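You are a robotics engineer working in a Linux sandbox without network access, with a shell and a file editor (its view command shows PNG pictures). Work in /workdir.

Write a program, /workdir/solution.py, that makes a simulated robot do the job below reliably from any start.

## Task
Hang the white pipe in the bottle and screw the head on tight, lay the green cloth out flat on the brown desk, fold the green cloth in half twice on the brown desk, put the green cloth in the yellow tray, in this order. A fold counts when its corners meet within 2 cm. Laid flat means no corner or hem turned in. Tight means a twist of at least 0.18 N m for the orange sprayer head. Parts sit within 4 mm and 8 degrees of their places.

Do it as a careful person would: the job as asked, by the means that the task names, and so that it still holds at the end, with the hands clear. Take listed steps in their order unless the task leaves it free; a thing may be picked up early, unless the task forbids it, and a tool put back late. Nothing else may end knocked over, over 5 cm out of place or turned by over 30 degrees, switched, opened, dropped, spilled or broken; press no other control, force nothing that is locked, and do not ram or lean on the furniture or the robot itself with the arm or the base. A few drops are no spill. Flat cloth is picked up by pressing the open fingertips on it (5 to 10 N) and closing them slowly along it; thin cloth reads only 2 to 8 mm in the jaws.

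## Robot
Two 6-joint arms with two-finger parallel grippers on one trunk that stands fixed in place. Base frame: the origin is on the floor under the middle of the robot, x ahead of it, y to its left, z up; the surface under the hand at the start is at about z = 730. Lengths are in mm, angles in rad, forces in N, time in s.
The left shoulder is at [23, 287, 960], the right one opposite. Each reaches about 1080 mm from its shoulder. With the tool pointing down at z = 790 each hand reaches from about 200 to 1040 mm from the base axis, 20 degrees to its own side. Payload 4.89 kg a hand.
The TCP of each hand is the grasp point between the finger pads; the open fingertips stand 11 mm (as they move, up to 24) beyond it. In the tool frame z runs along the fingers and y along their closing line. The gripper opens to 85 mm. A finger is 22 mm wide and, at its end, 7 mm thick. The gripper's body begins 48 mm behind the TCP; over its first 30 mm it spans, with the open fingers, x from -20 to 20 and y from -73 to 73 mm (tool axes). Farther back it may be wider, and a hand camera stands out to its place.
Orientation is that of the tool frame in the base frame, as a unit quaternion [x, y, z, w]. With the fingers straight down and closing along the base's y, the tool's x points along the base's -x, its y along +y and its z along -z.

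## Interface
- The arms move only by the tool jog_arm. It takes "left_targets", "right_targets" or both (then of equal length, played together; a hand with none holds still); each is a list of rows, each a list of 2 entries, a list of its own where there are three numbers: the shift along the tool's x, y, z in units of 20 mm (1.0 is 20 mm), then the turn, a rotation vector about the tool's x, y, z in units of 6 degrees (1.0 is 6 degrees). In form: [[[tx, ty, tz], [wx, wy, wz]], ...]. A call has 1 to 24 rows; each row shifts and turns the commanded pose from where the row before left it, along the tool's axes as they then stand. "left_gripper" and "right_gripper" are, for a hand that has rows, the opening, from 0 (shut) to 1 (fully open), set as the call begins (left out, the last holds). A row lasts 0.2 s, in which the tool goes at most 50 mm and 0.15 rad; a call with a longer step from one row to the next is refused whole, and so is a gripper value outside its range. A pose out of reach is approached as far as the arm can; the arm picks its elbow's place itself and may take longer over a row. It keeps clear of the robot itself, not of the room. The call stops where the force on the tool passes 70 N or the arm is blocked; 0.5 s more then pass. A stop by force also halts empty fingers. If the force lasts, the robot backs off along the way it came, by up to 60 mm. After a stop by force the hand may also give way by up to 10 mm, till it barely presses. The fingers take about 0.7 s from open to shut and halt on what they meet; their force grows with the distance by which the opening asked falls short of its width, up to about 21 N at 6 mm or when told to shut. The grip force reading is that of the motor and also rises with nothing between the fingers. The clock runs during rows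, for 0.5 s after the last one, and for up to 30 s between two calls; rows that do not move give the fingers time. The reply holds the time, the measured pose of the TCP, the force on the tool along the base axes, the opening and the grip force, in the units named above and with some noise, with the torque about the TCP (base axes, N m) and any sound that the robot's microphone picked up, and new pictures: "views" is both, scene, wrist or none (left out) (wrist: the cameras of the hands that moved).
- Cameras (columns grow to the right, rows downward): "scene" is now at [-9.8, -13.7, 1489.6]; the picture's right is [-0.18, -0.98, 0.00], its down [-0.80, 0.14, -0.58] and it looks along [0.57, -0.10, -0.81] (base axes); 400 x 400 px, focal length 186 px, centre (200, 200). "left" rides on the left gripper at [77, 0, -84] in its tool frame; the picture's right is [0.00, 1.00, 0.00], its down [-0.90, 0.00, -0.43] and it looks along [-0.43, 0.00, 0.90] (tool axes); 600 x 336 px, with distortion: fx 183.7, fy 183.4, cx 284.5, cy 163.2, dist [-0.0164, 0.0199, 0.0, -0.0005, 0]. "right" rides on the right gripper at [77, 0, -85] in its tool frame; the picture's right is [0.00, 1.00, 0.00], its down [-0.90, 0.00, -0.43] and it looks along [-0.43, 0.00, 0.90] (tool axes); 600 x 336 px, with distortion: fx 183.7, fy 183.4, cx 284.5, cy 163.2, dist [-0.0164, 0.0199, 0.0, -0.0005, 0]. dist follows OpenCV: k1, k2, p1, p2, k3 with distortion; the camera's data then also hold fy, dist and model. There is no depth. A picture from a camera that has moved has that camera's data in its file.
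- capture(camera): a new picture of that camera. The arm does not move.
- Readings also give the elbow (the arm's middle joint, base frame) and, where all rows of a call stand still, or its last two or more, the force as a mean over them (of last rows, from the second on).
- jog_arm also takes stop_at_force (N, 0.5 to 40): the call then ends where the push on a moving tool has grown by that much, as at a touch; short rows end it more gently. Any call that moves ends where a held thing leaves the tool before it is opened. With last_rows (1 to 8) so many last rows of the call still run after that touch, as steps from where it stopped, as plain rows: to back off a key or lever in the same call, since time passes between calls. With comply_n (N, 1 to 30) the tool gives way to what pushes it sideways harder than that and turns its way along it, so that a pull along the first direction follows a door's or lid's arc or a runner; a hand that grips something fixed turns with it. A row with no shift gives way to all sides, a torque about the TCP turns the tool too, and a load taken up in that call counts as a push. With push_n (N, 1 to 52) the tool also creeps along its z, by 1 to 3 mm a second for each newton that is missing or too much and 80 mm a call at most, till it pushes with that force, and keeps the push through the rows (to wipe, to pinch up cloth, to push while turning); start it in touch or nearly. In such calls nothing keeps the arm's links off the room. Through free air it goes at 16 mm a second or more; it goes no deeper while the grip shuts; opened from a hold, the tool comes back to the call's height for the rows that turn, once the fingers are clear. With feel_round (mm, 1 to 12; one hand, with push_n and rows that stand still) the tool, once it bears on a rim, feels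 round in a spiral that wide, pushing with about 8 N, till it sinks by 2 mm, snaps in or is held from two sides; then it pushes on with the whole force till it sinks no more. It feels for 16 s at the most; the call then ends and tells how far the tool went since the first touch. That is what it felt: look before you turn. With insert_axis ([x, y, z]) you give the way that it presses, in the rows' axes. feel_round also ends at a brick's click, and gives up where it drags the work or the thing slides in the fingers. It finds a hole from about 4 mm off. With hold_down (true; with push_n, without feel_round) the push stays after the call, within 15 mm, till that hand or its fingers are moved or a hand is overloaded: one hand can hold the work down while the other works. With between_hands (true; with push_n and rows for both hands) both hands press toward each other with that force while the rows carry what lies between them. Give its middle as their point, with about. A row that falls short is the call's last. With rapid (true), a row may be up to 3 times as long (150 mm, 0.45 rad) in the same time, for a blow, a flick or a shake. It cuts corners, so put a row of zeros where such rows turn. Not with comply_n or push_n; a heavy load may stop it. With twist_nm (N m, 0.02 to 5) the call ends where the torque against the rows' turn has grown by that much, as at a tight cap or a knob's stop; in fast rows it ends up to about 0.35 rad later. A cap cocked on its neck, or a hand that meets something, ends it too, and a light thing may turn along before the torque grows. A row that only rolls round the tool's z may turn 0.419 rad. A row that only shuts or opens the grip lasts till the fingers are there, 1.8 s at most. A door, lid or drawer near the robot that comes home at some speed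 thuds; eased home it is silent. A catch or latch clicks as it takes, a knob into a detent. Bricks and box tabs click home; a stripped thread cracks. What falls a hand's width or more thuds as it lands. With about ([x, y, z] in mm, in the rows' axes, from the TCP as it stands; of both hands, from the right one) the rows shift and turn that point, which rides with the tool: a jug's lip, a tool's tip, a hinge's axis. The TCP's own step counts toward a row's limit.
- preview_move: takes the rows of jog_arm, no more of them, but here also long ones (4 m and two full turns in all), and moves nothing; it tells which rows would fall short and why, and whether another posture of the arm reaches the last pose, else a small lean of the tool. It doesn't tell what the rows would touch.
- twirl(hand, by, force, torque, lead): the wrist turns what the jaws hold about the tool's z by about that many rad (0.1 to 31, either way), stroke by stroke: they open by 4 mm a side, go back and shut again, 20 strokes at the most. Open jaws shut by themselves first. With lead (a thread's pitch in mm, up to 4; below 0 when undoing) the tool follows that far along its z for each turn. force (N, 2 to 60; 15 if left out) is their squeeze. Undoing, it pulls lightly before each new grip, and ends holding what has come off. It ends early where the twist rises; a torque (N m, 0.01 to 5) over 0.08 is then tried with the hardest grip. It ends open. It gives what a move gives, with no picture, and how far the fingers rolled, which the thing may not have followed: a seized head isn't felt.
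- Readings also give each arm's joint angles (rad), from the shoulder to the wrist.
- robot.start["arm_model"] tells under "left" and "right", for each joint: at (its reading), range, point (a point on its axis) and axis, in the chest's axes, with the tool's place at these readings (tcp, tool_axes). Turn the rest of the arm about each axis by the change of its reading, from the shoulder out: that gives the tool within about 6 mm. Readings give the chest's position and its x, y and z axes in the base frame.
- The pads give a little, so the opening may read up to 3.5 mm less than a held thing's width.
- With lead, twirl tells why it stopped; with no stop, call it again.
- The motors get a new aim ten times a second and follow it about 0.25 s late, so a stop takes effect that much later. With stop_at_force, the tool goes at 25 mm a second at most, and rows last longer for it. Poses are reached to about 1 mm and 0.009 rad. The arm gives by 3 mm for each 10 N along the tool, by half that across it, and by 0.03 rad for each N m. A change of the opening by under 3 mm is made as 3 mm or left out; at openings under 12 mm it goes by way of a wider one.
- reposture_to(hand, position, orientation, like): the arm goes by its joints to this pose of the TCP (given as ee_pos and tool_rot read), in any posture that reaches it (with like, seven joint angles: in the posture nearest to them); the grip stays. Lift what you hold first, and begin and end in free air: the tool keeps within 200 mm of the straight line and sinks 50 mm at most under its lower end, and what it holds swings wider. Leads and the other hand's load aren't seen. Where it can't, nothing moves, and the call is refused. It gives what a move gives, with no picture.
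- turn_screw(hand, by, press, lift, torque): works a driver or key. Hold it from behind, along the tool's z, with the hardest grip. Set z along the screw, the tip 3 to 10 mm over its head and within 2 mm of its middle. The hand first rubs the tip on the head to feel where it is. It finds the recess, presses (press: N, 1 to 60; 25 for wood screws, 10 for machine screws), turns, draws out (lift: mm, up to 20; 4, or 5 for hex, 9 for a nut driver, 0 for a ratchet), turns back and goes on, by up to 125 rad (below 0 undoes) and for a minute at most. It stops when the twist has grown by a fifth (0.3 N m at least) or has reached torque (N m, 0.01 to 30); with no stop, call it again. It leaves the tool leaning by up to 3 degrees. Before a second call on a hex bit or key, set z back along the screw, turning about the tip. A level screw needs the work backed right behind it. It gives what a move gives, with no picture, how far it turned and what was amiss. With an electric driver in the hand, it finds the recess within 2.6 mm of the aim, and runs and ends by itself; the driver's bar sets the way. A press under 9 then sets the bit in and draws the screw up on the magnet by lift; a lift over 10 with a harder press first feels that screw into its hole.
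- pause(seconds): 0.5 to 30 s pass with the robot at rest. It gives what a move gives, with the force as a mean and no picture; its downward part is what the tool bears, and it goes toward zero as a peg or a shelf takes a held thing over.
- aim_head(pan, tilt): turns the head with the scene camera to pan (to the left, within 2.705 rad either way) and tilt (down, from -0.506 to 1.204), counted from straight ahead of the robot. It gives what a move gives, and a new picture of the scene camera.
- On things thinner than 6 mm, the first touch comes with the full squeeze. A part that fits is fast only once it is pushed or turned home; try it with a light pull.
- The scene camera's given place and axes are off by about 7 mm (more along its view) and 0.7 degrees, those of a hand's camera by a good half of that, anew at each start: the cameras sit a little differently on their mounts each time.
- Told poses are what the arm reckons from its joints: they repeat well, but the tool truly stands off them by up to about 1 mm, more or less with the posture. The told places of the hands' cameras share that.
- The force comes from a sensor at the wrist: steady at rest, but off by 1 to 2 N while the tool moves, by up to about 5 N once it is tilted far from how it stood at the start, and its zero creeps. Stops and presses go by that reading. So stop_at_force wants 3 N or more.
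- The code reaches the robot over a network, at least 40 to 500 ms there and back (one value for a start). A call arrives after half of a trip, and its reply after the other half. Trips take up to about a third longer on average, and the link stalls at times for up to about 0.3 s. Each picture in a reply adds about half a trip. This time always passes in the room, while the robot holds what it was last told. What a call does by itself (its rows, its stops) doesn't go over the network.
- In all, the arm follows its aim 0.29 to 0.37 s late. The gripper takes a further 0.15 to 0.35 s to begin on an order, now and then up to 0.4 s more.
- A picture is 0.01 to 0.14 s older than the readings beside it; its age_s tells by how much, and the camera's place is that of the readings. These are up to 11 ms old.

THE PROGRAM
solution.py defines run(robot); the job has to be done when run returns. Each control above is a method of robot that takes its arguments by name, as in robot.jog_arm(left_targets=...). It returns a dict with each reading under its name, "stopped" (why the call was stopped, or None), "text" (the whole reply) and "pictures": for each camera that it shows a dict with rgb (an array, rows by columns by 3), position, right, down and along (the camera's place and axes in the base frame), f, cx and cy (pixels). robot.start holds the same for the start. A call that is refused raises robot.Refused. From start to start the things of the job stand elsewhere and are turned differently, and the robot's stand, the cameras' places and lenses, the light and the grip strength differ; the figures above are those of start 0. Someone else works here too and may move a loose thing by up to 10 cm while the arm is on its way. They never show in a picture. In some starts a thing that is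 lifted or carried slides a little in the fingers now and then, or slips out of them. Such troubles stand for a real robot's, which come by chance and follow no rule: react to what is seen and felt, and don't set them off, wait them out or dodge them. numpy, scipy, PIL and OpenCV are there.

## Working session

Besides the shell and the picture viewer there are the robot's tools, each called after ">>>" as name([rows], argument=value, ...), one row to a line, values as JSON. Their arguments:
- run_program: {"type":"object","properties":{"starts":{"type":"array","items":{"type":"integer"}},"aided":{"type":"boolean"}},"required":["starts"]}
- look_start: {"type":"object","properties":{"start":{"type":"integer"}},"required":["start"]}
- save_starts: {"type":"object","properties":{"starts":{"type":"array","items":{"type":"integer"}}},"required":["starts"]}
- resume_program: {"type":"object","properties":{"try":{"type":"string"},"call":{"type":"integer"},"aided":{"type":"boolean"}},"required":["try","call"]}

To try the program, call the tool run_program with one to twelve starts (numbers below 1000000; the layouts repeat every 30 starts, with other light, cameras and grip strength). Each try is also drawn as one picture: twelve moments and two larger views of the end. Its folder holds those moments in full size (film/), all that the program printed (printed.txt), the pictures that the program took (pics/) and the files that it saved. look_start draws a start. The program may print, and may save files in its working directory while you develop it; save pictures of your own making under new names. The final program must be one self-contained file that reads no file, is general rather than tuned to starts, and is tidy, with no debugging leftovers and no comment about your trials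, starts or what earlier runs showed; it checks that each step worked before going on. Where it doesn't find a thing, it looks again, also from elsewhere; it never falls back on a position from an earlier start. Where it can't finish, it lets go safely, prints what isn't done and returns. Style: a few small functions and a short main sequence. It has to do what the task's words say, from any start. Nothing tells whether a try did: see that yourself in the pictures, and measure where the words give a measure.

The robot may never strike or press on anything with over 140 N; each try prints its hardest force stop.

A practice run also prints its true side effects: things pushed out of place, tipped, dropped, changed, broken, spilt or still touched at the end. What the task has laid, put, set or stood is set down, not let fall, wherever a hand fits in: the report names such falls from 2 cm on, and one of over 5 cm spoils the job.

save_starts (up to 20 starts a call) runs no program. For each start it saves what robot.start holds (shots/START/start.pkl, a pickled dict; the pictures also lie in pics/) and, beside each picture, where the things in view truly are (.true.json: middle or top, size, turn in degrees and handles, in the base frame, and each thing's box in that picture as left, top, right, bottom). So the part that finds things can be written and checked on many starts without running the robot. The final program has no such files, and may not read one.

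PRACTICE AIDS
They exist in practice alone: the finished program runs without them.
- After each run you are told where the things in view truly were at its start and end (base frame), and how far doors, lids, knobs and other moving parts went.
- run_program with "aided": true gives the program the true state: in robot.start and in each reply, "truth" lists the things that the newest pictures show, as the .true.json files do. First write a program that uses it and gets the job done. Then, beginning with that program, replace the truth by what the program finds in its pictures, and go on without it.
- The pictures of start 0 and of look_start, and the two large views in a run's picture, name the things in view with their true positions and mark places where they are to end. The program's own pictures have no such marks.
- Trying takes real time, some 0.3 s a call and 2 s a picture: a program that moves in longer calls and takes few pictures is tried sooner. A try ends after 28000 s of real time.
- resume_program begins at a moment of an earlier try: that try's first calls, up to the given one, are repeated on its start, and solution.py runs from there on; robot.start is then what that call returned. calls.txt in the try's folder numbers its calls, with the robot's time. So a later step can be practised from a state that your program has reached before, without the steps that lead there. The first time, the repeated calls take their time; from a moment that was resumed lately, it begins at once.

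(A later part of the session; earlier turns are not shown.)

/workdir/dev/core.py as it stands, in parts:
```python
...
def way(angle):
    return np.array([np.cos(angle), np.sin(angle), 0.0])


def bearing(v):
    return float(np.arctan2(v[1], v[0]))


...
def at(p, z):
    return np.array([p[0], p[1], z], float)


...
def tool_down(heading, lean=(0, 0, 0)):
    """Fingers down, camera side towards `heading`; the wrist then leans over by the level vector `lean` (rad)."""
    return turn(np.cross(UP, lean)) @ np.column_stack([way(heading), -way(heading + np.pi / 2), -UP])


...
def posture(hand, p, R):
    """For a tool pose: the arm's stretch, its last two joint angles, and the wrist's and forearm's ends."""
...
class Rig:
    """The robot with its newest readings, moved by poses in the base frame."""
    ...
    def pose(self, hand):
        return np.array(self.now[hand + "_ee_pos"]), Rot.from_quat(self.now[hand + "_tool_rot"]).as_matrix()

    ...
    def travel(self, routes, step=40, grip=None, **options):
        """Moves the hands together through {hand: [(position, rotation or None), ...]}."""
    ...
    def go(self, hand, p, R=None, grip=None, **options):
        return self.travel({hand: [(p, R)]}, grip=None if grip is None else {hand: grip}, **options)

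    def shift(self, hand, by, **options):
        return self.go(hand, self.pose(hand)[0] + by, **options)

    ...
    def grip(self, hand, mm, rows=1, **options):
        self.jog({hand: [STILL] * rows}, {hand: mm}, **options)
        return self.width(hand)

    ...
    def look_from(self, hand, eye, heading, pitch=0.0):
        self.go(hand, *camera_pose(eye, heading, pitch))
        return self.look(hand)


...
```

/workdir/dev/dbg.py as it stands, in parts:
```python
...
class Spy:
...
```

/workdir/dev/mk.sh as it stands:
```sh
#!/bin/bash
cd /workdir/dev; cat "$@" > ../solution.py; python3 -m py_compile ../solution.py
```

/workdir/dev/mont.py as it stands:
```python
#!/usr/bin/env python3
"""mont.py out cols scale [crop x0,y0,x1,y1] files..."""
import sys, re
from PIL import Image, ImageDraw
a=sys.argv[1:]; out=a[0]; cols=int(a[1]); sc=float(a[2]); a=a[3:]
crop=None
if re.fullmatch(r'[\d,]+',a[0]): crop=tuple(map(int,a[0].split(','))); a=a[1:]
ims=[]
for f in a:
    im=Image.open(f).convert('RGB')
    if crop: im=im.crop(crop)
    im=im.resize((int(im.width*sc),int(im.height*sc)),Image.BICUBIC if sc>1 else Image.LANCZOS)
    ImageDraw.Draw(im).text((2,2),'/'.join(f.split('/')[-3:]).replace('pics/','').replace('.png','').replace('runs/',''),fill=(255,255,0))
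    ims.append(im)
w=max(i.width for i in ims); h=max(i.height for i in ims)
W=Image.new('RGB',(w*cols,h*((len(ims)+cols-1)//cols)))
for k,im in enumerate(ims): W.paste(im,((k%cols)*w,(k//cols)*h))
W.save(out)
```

>>> resume_program(try="011_start0", call=93, aided=true)

```text
start 0: the program ran to its end; ended at 206 s after 31 calls; force stops 0; side effects: round bottle is still touched; round head is still touched; picture: runs/012_start0/film.png
truly, at the start (base frame, mm): small bottle middle [513.0, -252.0, 809.0], turned 88.0 degrees; suction pipe middle [563.0, -395.0, 741.0], turned 88.0 degrees; orange sprayer head middle [613.0, -270.0, 764.0], turned 88.0 degrees; green cloth middle [594.0, 196.0, 753.0], its own corners [[619.0, 189.0, 734.0], [629.0, 97.0, 747.0], [576.0, 127.0, 737.0], [641.0, 296.0, 732.0]], 19% lying open; brown desk top [613.0, -95.0, 730.0], turned -90.0 degrees; round tray top [566.0, -333.0, 734.0], turned 88.0 degrees; yellow tray middle [566.0, -333.0, 756.0], turned 88.0 degrees
truly, at the end (base frame, mm): small bottle middle [513.0, -254.0, 809.0], turned -178.0 degrees; suction pipe middle [514.0, -254.0, 823.0], turned 32.0 degrees; orange sprayer head middle [522.0, -242.0, 902.0], turned -124.0 degrees; brown desk top [613.0, -95.0, 730.0], turned -90.0 degrees; round tray top [565.0, -340.0, 734.0], turned 87.0 degrees; yellow tray middle [565.0, -340.0, 756.0], turned 87.0 degrees
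```

```bash
cd /workdir; R=$(ls -d runs/* | tail -1); cat $R/log.txt | sed 's/\.0\b//g' | cut -c1-200;  dev/mont.py tmp/m.png 3 1.0 $(ls $R/pics/*.png | tail -n 5)
```

```text
#1 t147   r [514.1, -255.1, 919.2] F[1, 1, 6] Tz0.01 w24.8 g20
      = bottle [515, -255, 809] y-28 t0 pipe [514, -255, 823] y-176 t0 head [503, -266, 902] y47 t0 tray [566, -340, 756] y87 t0 cloth [[619, 189, 734], [629, 97, 747], [576, 127, 737], [641, 296, 732
#2 t149 grip {'right_gripper': 0.7058823529411765} r [514.1, -255, 919.4] F[0, 0, 0] Tz0.00 w60 g0
      = pipe [514, -254, 823] y-176 t0 head [504, -266, 902] y47 t0
#3 t150   r [513.1, -254.7, 960.5] F[0, 0, 0] Tz0.01 w60 g0
#4 t156   r [513.1, -254.5, 963.2] F[1, 0, 0] Tz-0.02 w60 g0
#5 t157 settle  r [514.2, -255.1, 918.5] F[0, 0, 1] Tz0.00 w60 g0
#6 t158 settle  r [514.1, -255.1, 918.4] F[0, 1, 0] Tz0.00 w60 g0
#7 t160 grip {'right_gripper': 0} r [514.1, -255.1, 918.5] F[0, 0, 1] Tz0.00 w24.8 g20
#8 t162  {'push_n': 8} r [515.2, -255.4, 918.7] F[0, -1, 8] Tz0.05 w24.8 g21
      = bottle [516, -256, 809] y-118 t0 pipe [516, -256, 823] y95 t0 head [504, -245, 902] y-43 t0
543.13 1.95 0.21 [419.6, -55.5, 929.4] [462.3, 74.3, 843.1]
#9 t166   l [464.9, -152.3, 932.1] F[1, 1, 2] Tz-0.11 w85.2 g0
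      = pipe [516, -255, 823] y94 t0
#10 capture left 
#11 t167   l [488.9, -200.8, 844.3] F[2, 1, 2] Tz-0.15 w85.2 g0
#12 capture left 
#13 t171  {'stop_at_force': 6} l [510.4, -249.6, 815.9] F[1, 1, 2] Tz-0.13 w85.2 g0
      = bottle [516, -255, 809] y-118 t0 tray [566, -339, 756] y87 t0
#14 capture left 
#15 capture right 
#16 t172  {'pan': -0.4, 'tilt': 0.9}
#17 t175 grip {'left_gripper': 0} l [511.4, -248.6, 816.5] F[2, 3, 4] Tz-0.08 w53.2 g20
      = bottle [515, -257, 809] y-118 t0 pipe [515, -256, 823] y94 t0
#18 t177  {'push_n': 8} r [514.1, -255.7, 917.6] F[-2, -1, 9] Tz0.36 w26 g21
      = bottle [514, -257, 809] y-119 t0 pipe [515, -256, 823] y93 t0 head [505, -244, 902] y-50 t0 tray [566, -340, 756] y87 t0
   left T [0.22, 0.21, -0.44] right T [-0.08, -0.04, 0.36]
#19 t180  {'push_n': 8} r [514.1, -255.6, 917.6] F[-2, -1, 8] Tz0.40 w26.5 g21
      = head [505, -243, 902] y-54 t0
   left T [0.42, 0.02, -0.42] right T [-0.08, 0.17, 0.4]
#20 t182  {'push_n': 8} r [513.9, -255.5, 917.5] F[-3, -2, 10] Tz0.66 w26.8 g21
      = bottle [514, -257, 809] y-121 t0 pipe [514, -256, 823] y91 t0 head [506, -243, 902] y-59 t0
   left T [0.15, 0.04, -0.76] right T [-0.24, 0.41, 0.66]
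#21 t184  {'push_n': 8} r [513.7, -254.8, 917.4] F[-4, 0, 8] Tz0.60 w26.8 g21
      = bottle [513, -255, 809] y-126 t0 pipe [514, -255, 823] y86 t0 head [507, -241, 902] y-65 t0
   left T [0.19, 0.16, -0.72] right T [-0.01, 0.17, 0.6]
#22 t186  {'push_n': 8} r [513.3, -254.5, 917.4] F[-3, 2, 8] Tz0.54 w26.8 g21
      = bottle [513, -254, 809] y-131 t0 pipe [514, -254, 823] y80 t0 head [508, -240, 902] y-71 t0
   left T [0.21, 0.05, -0.66] right T [0.11, 0.25, 0.54]
#23 t188  {'push_n': 8} r [513.9, -254.2, 917.4] F[-3, 1, 8] Tz0.41 w26.8 g21
      = bottle [513, -254, 809] y-137 t0 pipe [514, -254, 823] y74 t0 head [511, -239, 902] y-77 t0
   left T [0.13, 0.07, -0.5] right T [0.13, 0.11, 0.41]
#24 t190  {'push_n': 8} r [513.6, -254.5, 917.3] F[-4, 2, 9] Tz0.61 w26.8 g21
      = bottle [513, -254, 809] y-142 t0 pipe [514, -254, 823] y69 t0 head [512, -239, 902] y-83 t0
   left T [0.21, 0.02, -0.71] right T [0, 0.26, 0.61]
#25 t193  {'push_n': 8} r [513.7, -254.3, 917.3] F[-4, 1, 9] Tz0.69 w27.2 g20
      = bottle [513, -254, 809] y-146 t0 pipe [514, -254, 823] y65 t0 head [513, -239, 902] y-88 t0
   left T [0.12, 0.02, -0.79] right T [-0.09, 0.28, 0.69]
#26 t195  {'push_n': 8} r [513.5, -254.7, 917.4] F[-3, 2, 8] Tz0.78 w27.2 g21
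      = bottle [513, -254, 809] y-151 t1 pipe [514, -254, 823] y59 t1 head [515, -239, 902] y-94 t1
   left T [0.24, 0.13, -0.84] right T [-0.06, 0.15, 0.78]
#27 t197  {'push_n': 8} r [513.4, -254.1, 917.3] F[-4, 1, 9] Tz0.66 w27.2 g20
      = bottle [513, -254, 809] y-157 t0 pipe [514, -253, 823] y54 t0 head [516, -239, 902] y-100 t0
   left T [0.14, 0.09, -0.76] right T [0.01, 0.3, 0.66]
#28 t199  {'push_n': 8} r [513.6, -254.5, 917.4] F[-3, 2, 8] Tz0.57 w27.2 g20
      = bottle [513, -253, 809] y-162 t1 pipe [514, -254, 823] y48 t1 head [518, -240, 902] y-107 t1
   left T [0.18, 0.1, -0.65] right T [0.08, 0.14, 0.57]
#29 t201  {'push_n': 8} r [513.8, -253.9, 917.3] F[-4, 1, 8] Tz0.45 w27.2 g21
      = bottle [513, -253, 809] y-168 t0 pipe [514, -254, 823] y42 t0 head [520, -240, 902] y-113 t0
   left T [0.18, 0.01, -0.48] right T [0.16, 0.23, 0.45]
#30 t204  {'push_n': 8} r [513.4, -254.6, 917.4] F[-4, 1, 7] Tz0.73 w27.2 g20
      = bottle [513, -254, 809] y-173 t1 pipe [514, -254, 823] y37 t1 head [521, -241, 902] y-118 t1
   left T [0.18, 0.22, -0.76] right T [0, 0.12, 0.73]
#31 t206  {'push_n': 8} r [513.5, -254.6, 917.5] F[-3, 2, 8] Tz0.79 w27.2 g21
      = bottle [513, -254, 809] y-178 t1 pipe [514, -254, 823] y32 t1 head [522, -242, 902] y-124 t1 tray [565, -340, 756] y87 t0
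   left T [0.22, 0.09, -0.82] right T [0.06, 0.17, 0.79]
```

View /workdir/tmp/m.png

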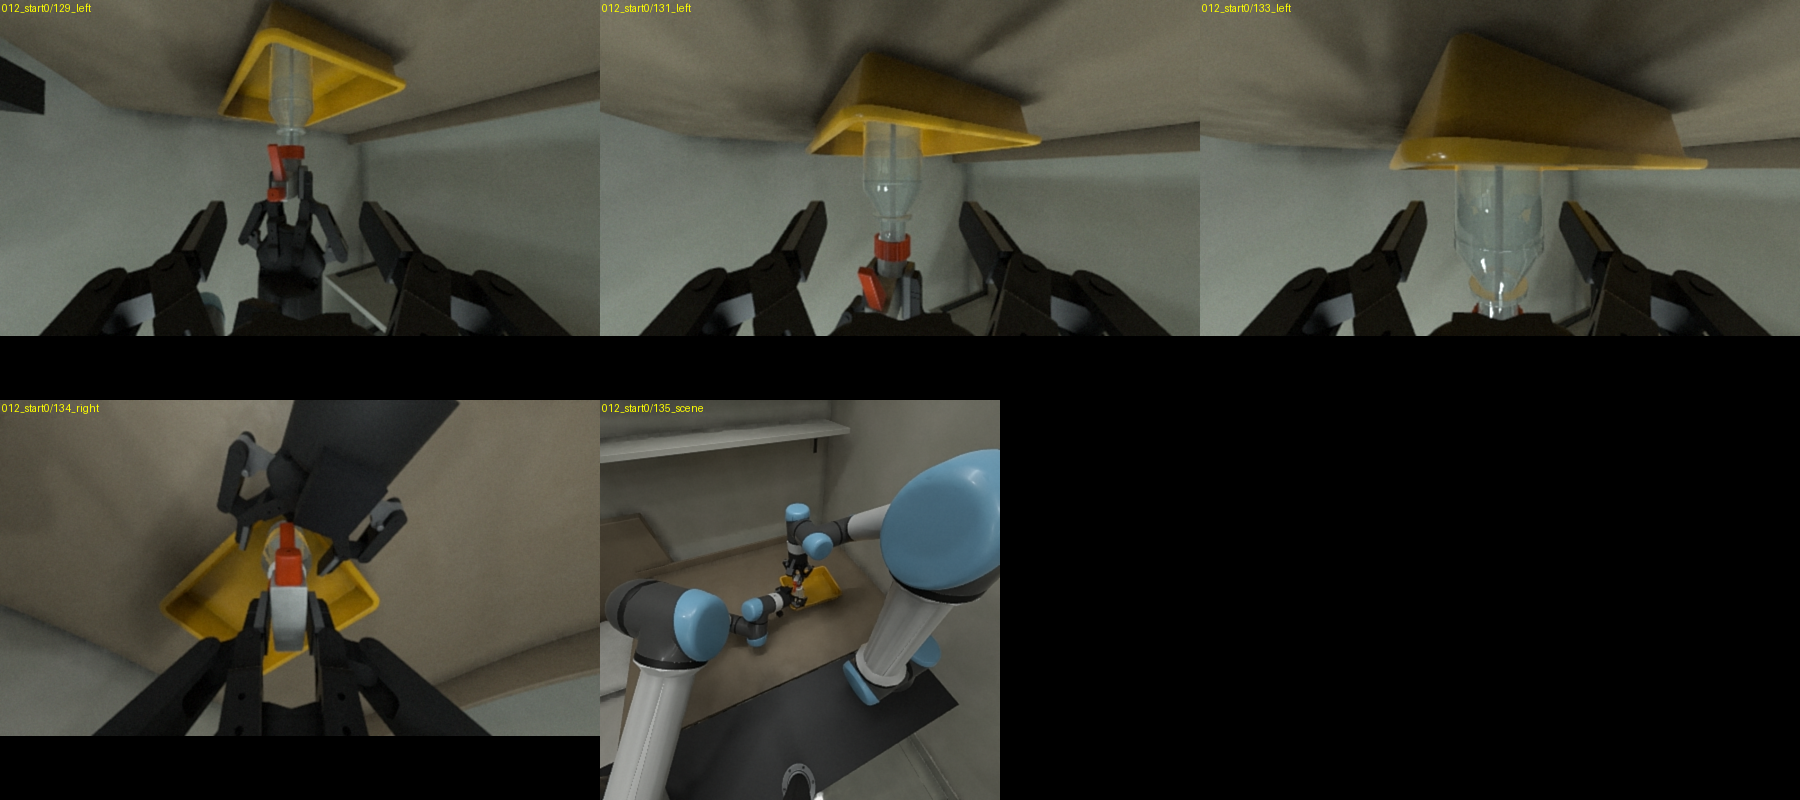

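```bash
cd /workdir/dev
cat > cl.py <<'EOF'
DESK = 730.0
def corners(rig):
    return np.array(rig.robot.truth['green cloth']['own_corners'], float)
def pick_heading(hand, p, a):
    c = [a, a + np.pi]
    return min(c, key=lambda h: abs(posture(hand, at(p, 760), tool_down(h))[2]))
def pinch(rig, hand, k, inward, depth=15, opening=34, z=0):
    g = k + way(inward) * depth
    R = tool_down(pick_heading(hand, g, inward + np.pi / 2))
    rig.travel({hand: [(at(g, 850), R), (at(g, 764 + z), R)]}, grip={hand: opening})
    rig.go(hand, at(g, 745), R, step=4, stop_at_force=4)
    return rig.grip(hand, 0, 5, push_n=7)
def release(rig, hand, opening=40):
    rig.grip(hand, opening, 2); rig.shift(hand, [0, 0, 100])
EOF
cat > e8.py <<'EOF'
def run(robot):
    robot = Spy(robot); rig = Rig(robot)
    c = np.array(robot.truth['green cloth']['centre']); K = corners(rig)
    w = pinch(rig, 'left', K[3], bearing(K[1] - K[3]))
    x = 600; y = c[1]
    rig.travel({'left': [(at(rig.pose('left')[0], 900), None), ([x, y - 150, 1150], None)]}, step=35)
    rig.travel({'left': [([x, y - 140, 1105], None), ([x, y + 20, 900], None), ([x, y + 200, 790], None), ([x, y + 230, 762], None)]}, step=25)
    release(rig, 'left')
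    rig.look_from('left', [x - 40, y + 30, 1020], np.pi, 0.0)
    K = corners(rig)
    w = pinch(rig, 'right', K[1], bearing(K[3] - K[1])) if False else 0
EOF
./mk.sh core.py dbg.py cl.py e8.py
```

```text
(no output)
```

>>> run_program(starts=[0,4,5,6,7,8,9,12], aided=true)

```text
start 0: the program ran to its end; ended at 22 s after 9 calls; force stops 0; side effects: none; picture: runs/013_start0/film.png
truly, at the start (base frame, mm): small bottle middle [513.0, -252.0, 809.0], turned 88.0 degrees; suction pipe middle [563.0, -395.0, 741.0], turned 88.0 degrees; orange sprayer head middle [613.0, -270.0, 764.0], turned 88.0 degrees; green cloth middle [594.0, 196.0, 753.0], its own corners [[619.0, 189.0, 734.0], [629.0, 97.0, 747.0], [576.0, 127.0, 737.0], [641.0, 296.0, 732.0]], 19% lying open; brown desk top [613.0, -95.0, 730.0], turned -90.0 degrees; round tray top [566.0, -333.0, 734.0], turned 88.0 degrees; yellow tray middle [566.0, -333.0, 756.0], turned 88.0 degrees
truly, at the end (base frame, mm): small bottle middle [513.0, -252.0, 809.0], turned 88.0 degrees; suction pipe middle [563.0, -395.0, 741.0], turned 88.0 degrees; orange sprayer head middle [613.0, -270.0, 764.0], turned 88.0 degrees; green cloth middle [579.0, 247.0, 740.0], its own corners [[587.0, 186.0, 731.0], [551.0, 77.0, 738.0], [573.0, 196.0, 731.0], [589.0, 434.0, 731.0]], 47% lying open; brown desk top [613.0, -95.0, 730.0], turned -90.0 degrees; round tray top [566.0, -333.0, 734.0], turned 88.0 degrees; yellow tray middle [566.0, -333.0, 756.0], turned 88.0 degrees

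start 4: the program ran to its end; ended at 23 s after 9 calls; force stops 0; side effects: none; picture: runs/013_start4/film.png
truly, at the start (base frame, mm): small bottle middle [617.0, -131.0, 809.0], turned 142.0 degrees; suction pipe middle [762.0, -175.0, 741.0], turned 142.0 degrees; orange sprayer head middle [690.0, -62.0, 764.0], turned 142.0 degrees; green cloth middle [713.0, 280.0, 752.0], its own corners [[749.0, 276.0, 732.0], [725.0, 177.0, 756.0], [671.0, 238.0, 731.0], [751.0, 386.0, 732.0]], 20% lying open; brown desk top [713.0, 5.0, 730.0], turned -90.0 degrees; round tray top [714.0, -137.0, 734.0], turned 142.0 degrees; yellow tray middle [714.0, -137.0, 756.0], turned 142.0 degrees
truly, at the end (base frame, mm): small bottle middle [617.0, -131.0, 809.0], turned 142.0 degrees; suction pipe middle [762.0, -175.0, 741.0], turned 142.0 degrees; orange sprayer head middle [690.0, -62.0, 764.0], turned 142.0 degrees; green cloth middle [585.0, 346.0, 747.0], its own corners [[517.0, 314.0, 736.0], [608.0, 207.0, 731.0], [621.0, 320.0, 731.0], [591.0, 512.0, 731.0]], 26% lying open; brown desk top [713.0, 5.0, 730.0], turned -90.0 degrees; round tray top [714.0, -137.0, 734.0], turned 142.0 degrees; yellow tray middle [714.0, -137.0, 756.0], turned 142.0 degrees

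start 5: the program ran to its end; ended at 26 s after 9 calls; force stops 0; side effects: none; picture: runs/013_start5/film.png
truly, at the start (base frame, mm): small bottle middle [686.0, -351.0, 809.0], turned -155.0 degrees; suction pipe middle [792.0, -243.0, 741.0], turned -155.0 degrees; orange sprayer head middle [658.0, -254.0, 764.0], turned -155.0 degrees; green cloth middle [691.0, 148.0, 754.0], its own corners [[717.0, 156.0, 735.0], [756.0, 76.0, 739.0], [649.0, 138.0, 787.0], [696.0, 270.0, 731.0]], 23% lying open; brown desk top [713.0, -145.0, 730.0], turned -90.0 degrees; round tray top [736.0, -268.0, 734.0], turned -155.0 degrees; yellow tray middle [736.0, -268.0, 756.0], turned -155.0 degrees
truly, at the end (base frame, mm): small bottle middle [686.0, -351.0, 809.0], turned -155.0 degrees; suction pipe middle [792.0, -243.0, 741.0], turned -155.0 degrees; orange sprayer head middle [658.0, -254.0, 764.0], turned -155.0 degrees; green cloth middle [567.0, 197.0, 739.0], its own corners [[577.0, 137.0, 731.0], [486.0, 44.0, 738.0], [630.0, 185.0, 731.0], [581.0, 393.0, 731.0]], 57% lying open; brown desk top [713.0, -145.0, 730.0], turned -90.0 degrees; round tray top [736.0, -268.0, 734.0], turned -155.0 degrees; yellow tray middle [736.0, -268.0, 756.0], turned -155.0 degrees

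start 6: the program ran to its end; ended at 24 s after 9 calls; force stops 0; side effects: none; picture: runs/013_start6/film.png
truly, at the start (base frame, mm): small bottle middle [437.0, -352.0, 809.0], turned -162.0 degrees; suction pipe middle [555.0, -257.0, 741.0], turned -162.0 degrees; orange sprayer head middle [421.0, -253.0, 764.0], turned -162.0 degrees; green cloth middle [584.0, 294.0, 752.0], its own corners [[612.0, 296.0, 731.0], [642.0, 221.0, 745.0], [592.0, 204.0, 731.0], [602.0, 397.0, 731.0]], 20% lying open; brown desk top [613.0, -45.0, 730.0], turned -90.0 degrees; round tray top [496.0, -275.0, 734.0], turned -162.0 degrees; yellow tray middle [496.0, -275.0, 756.0], turned -162.0 degrees
truly, at the end (base frame, mm): small bottle middle [437.0, -352.0, 809.0], turned -162.0 degrees; suction pipe middle [555.0, -257.0, 741.0], turned -162.0 degrees; orange sprayer head middle [421.0, -253.0, 764.0], turned -162.0 degrees; green cloth middle [584.0, 298.0, 749.0], its own corners [[612.0, 296.0, 731.0], [643.0, 223.0, 744.0], [585.0, 202.0, 732.0], [602.0, 404.0, 732.0]], 22% lying open; brown desk top [613.0, -45.0, 730.0], turned -90.0 degrees; round tray top [496.0, -275.0, 734.0], turned -162.0 degrees; yellow tray middle [496.0, -275.0, 756.0], turned -162.0 degrees

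start 7: the program ran to its end; ended at 22 s after 9 calls; force stops 0; side effects: none; picture: runs/013_start7/film.png
truly, at the start (base frame, mm): small bottle middle [754.0, -464.0, 809.0], turned -93.0 degrees; suction pipe middle [706.0, -320.0, 741.0], turned -93.0 degrees; orange sprayer head middle [654.0, -444.0, 764.0], turned -93.0 degrees; green cloth middle [571.0, 212.0, 749.0], its own corners [[601.0, 203.0, 731.0], [627.0, 126.0, 739.0], [527.0, 196.0, 766.0], [609.0, 335.0, 732.0]], 23% lying open; brown desk top [663.0, -45.0, 730.0], turned -90.0 degrees; round tray top [702.0, -382.0, 734.0], turned -93.0 degrees; yellow tray middle [702.0, -382.0, 756.0], turned -93.0 degrees
truly, at the end (base frame, mm): small bottle middle [754.0, -464.0, 809.0], turned -93.0 degrees; suction pipe middle [706.0, -320.0, 741.0], turned -93.0 degrees; orange sprayer head middle [654.0, -444.0, 764.0], turned -93.0 degrees; green cloth middle [573.0, 274.0, 745.0], its own corners [[535.0, 232.0, 731.0], [597.0, 170.0, 731.0], [650.0, 317.0, 731.0], [592.0, 445.0, 731.0]], 33% lying open; brown desk top [663.0, -45.0, 730.0], turned -90.0 degrees; round tray top [702.0, -382.0, 734.0], turned -93.0 degrees; yellow tray middle [702.0, -382.0, 756.0], turned -93.0 degrees

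start 8: the program ran to its end; ended at 27 s after 9 calls; force stops 0; side effects: none; picture: runs/013_start8/film.png
truly, at the start (base frame, mm): small bottle middle [666.0, -435.0, 809.0], turned -93.0 degrees; suction pipe middle [618.0, -291.0, 741.0], turned -93.0 degrees; orange sprayer head middle [567.0, -415.0, 764.0], turned -93.0 degrees; green cloth middle [707.0, 222.0, 753.0], its own corners [[738.0, 220.0, 731.0], [760.0, 141.0, 742.0], [659.0, 180.0, 755.0], [739.0, 330.0, 732.0]], 21% lying open; brown desk top [713.0, -45.0, 730.0], turned -90.0 degrees; round tray top [615.0, -352.0, 734.0], turned -93.0 degrees; yellow tray middle [615.0, -352.0, 756.0], turned -93.0 degrees
truly, at the end (base frame, mm): small bottle middle [666.0, -435.0, 809.0], turned -93.0 degrees; suction pipe middle [618.0, -291.0, 741.0], turned -93.0 degrees; orange sprayer head middle [567.0, -415.0, 764.0], turned -93.0 degrees; green cloth middle [573.0, 290.0, 744.0], its own corners [[555.0, 249.0, 731.0], [575.0, 178.0, 731.0], [628.0, 374.0, 731.0], [597.0, 454.0, 731.0]], 42% lying open; brown desk top [713.0, -45.0, 730.0], turned -90.0 degrees; round tray top [615.0, -352.0, 734.0], turned -93.0 degrees; yellow tray middle [615.0, -352.0, 756.0], turned -93.0 degrees

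start 9: the program ran to its end; ended at 21 s after 9 calls; force stops 0; side effects: none; picture: runs/013_start9/film.png
truly, at the start (base frame, mm): small bottle middle [610.0, -424.0, 809.0], turned 165.0 degrees; suction pipe middle [761.0, -408.0, 741.0], turned 165.0 degrees; orange sprayer head middle [650.0, -331.0, 764.0], turned 165.0 degrees; green cloth middle [602.0, 219.0, 749.0], its own corners [[633.0, 225.0, 731.0], [660.0, 147.0, 740.0], [547.0, 193.0, 748.0], [613.0, 328.0, 731.0]], 22% lying open; brown desk top [613.0, -45.0, 730.0], turned -90.0 degrees; round tray top [701.0, -391.0, 734.0], turned 165.0 degrees; yellow tray middle [701.0, -391.0, 756.0], turned 165.0 degrees
truly, at the end (base frame, mm): small bottle middle [610.0, -424.0, 809.0], turned 165.0 degrees; suction pipe middle [761.0, -408.0, 741.0], turned 165.0 degrees; orange sprayer head middle [650.0, -331.0, 764.0], turned 165.0 degrees; green cloth middle [602.0, 228.0, 748.0], its own corners [[634.0, 227.0, 731.0], [663.0, 153.0, 744.0], [548.0, 207.0, 756.0], [614.0, 332.0, 732.0]], 22% lying open; brown desk top [613.0, -45.0, 730.0], turned -90.0 degrees; round tray top [701.0, -391.0, 734.0], turned 165.0 degrees; yellow tray middle [701.0, -391.0, 756.0], turned 165.0 degrees

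start 12: the program ran to its end; ended at 24 s after 9 calls; force stops 0; side effects: none; picture: runs/013_start12/film.png
truly, at the start (base frame, mm): small bottle middle [555.0, -285.0, 809.0], turned 81.0 degrees; suction pipe middle [586.0, -434.0, 741.0], turned 81.0 degrees; orange sprayer head middle [651.0, -317.0, 764.0], turned 81.0 degrees; green cloth middle [639.0, 293.0, 754.0], its own corners [[671.0, 287.0, 731.0], [678.0, 211.0, 742.0], [621.0, 201.0, 736.0], [672.0, 389.0, 736.0]], 20% lying open; brown desk top [713.0, -45.0, 730.0], turned -90.0 degrees; round tray top [597.0, -373.0, 734.0], turned 81.0 degrees; yellow tray middle [597.0, -373.0, 756.0], turned 81.0 degrees
truly, at the end (base frame, mm): small bottle middle [555.0, -285.0, 809.0], turned 81.0 degrees; suction pipe middle [586.0, -434.0, 741.0], turned 81.0 degrees; orange sprayer head middle [651.0, -317.0, 764.0], turned 81.0 degrees; green cloth middle [572.0, 360.0, 742.0], its own corners [[568.0, 273.0, 731.0], [551.0, 180.0, 731.0], [568.0, 332.0, 731.0], [576.0, 545.0, 731.0]], 48% lying open; brown desk top [713.0, -45.0, 730.0], turned -90.0 degrees; round tray top [597.0, -373.0, 734.0], turned 81.0 degrees; yellow tray middle [597.0, -373.0, 756.0], turned 81.0 degrees
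```

```bash
cd /workdir; cat > dev/last.sh <<'EOF'
#!/bin/bash
# folders of the newest run_program call
cd /workdir; N=${1:-$(ls runs | tail -1 | cut -c1-3)}; ls -d runs/${N}_* | sort -t t -k3 -n
EOF
chmod +x dev/last.sh; dev/mont.py tmp/m.png 4 1.3 110,40,470,270 $(for R in $(dev/last.sh); do ls $R/pics/*.png | tail -n 1; done)
```

```text
(no output)
```

View /workdir/tmp/m.png

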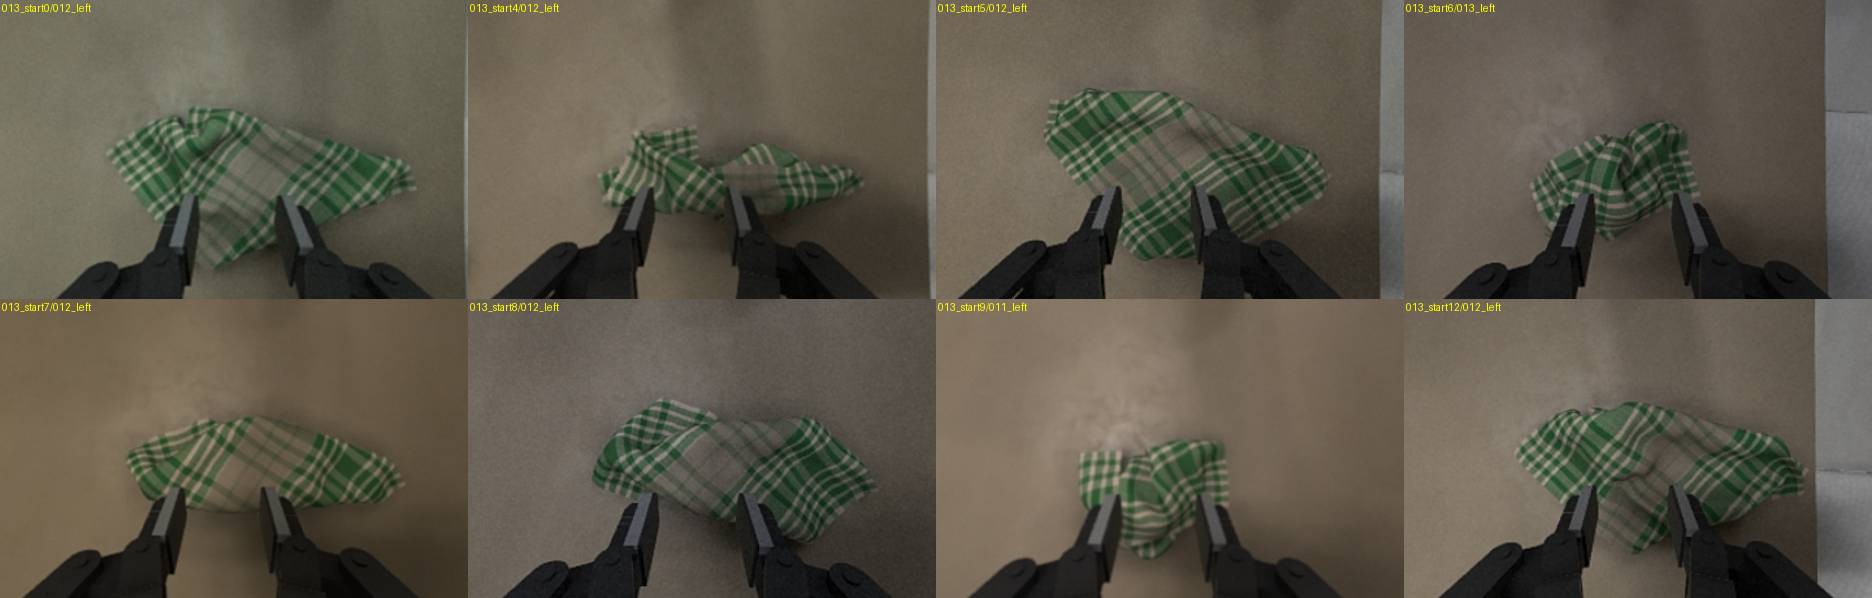

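```bash
cd /workdir; for s in 6 9 0 7; do echo == $s; head -8 runs/013_start$s/log.txt | sed 's/\.0\b//g; s/bottle.*cloth/cloth/; s/stopped in row.*/STOP/' | cut -c1-170; done
```

```text
== 6
#1 t3 pinch {'left_gripper': 0.4} l [605.4, 382.8, 764.4] F[1, 0, 1] Tz0.03 w34.4 g0
      = cloth [[612, 296, 731], [642, 221, 745], [587, 203, 731], [602, 397, 732]] 0.21 top 793
#2 t5 pinch {'stop_at_force': 4} l [605.8, 381.9, 756.3] F[0, 0, 2] Tz0.01 w34.4 g0 STOP
      = cloth [[612, 296, 731], [642, 221, 745], [584, 203, 731], [606, 393, 732]] 0.21 top 791
#3 t8 grip<pinch {'push_n': 7, 'left_gripper': 0} l [606.1, 382, 756.9] F[0, -1, 8] Tz0.02 w0 g16
      = cloth [[612, 296, 731], [644, 225, 747], [588, 199, 742], [598, 404, 731]] 0.22 top 788
#4 t12   l [599.4, 144.4, 1148.4] F[1, 0, 0] Tz0.00 w0 g16
      = cloth [[612, 296, 731], [643, 223, 744], [585, 202, 732], [602, 404, 732]] 0.22 top 789
== 9
#1 t3 pinch {'left_gripper': 0.4} l [616.3, 313.6, 763.8] F[0, 0, 1] Tz0.01 w34.5 g0
      = cloth [[633, 225, 731], [660, 147, 741], [547, 195, 750], [617, 318, 734]] 0.22 top 793
#2 t5 pinch {'stop_at_force': 4} l [617.6, 313.3, 756.2] F[0, 0, 2] Tz0.00 w34.5 g0 STOP
      = cloth [[633, 225, 731], [660, 147, 742], [548, 197, 751], [620, 314, 732]] 0.22 top 793
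#3 t7 grip<pinch {'push_n': 7, 'left_gripper': 0} l [617.5, 312.8, 756.7] F[0, 0, 7] Tz0.00 w0 g22
      = cloth [[633, 227, 731], [662, 153, 745], [549, 209, 757], [615, 331, 734]] 0.22 top 790
#4 t11   l [599.1, 66.9, 1146.4] F[1, 0, 0] Tz0.00 w0 g22
      = cloth [[634, 227, 731], [663, 153, 744], [548, 207, 756], [614, 332, 732]] 0.22 top 791
== 0
#1 t3 pinch {'left_gripper': 0.4} l [639.7, 281.1, 764.2] F[0, 0, 0] Tz0.01 w34 g0
      = cloth [[619, 189, 734], [629, 97, 747], [576, 127, 737], [641, 296, 732]] 0.19 top 801
#2 t5 pinch {'stop_at_force': 4} l [640.8, 280.8, 754.7] F[0, 1, 2] Tz0.01 w34 g0 STOP
      = cloth [[619, 189, 734], [629, 97, 747], [576, 128, 737], [642, 296, 732]] 0.19 top 800
#3 t7 grip<pinch {'push_n': 7, 'left_gripper': 0} l [640.5, 280.7, 755.4] F[-2, 1, 7] Tz0.00 w2.5 g21
      = cloth [[618, 189, 733], [627, 96, 748], [574, 130, 737], [640, 281, 731]] 0.19 top 794
#4 t11   l [602.4, 45.4, 1147.5] F[0, 0, 0] Tz0.00 w2.5 g20
      = cloth [[627, 46, 849], [540, -18, 754], [611, 84, 885], [602, 45, 1122]] 0.17 top 1137
== 7
#1 t3 pinch {'left_gripper': 0.4} l [610.7, 320.3, 763.6] F[0, 0, 1] Tz0.01 w34.6 g0
      = cloth [[601, 203, 731], [627, 126, 739], [527, 197, 766], [609, 335, 732]] 0.23 top 791
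#2 t4 pinch {'stop_at_force': 4} l [609.9, 320.1, 755.1] F[-1, 0, 2] Tz0.01 w34.9 g0 STOP
      = cloth [[601, 203, 731], [627, 126, 739], [528, 197, 766], [609, 335, 732]] 0.23 top 791
#3 t7 grip<pinch {'push_n': 7, 'left_gripper': 0} l [610.6, 319.8, 756] F[-2, 1, 6] Tz0.00 w2.2 g24
      = cloth [[601, 203, 731], [628, 128, 739], [533, 206, 768], [610, 320, 730]] 0.23 top 792
#4 t11   l [601.4, 62, 1146.6] F[-1, 1, -1] Tz0.00 w2.5 g24
      = cloth [[558, 95, 848], [593, -35, 756], [611, 43, 887], [602, 62, 1121]] 0.17 top 1135
```

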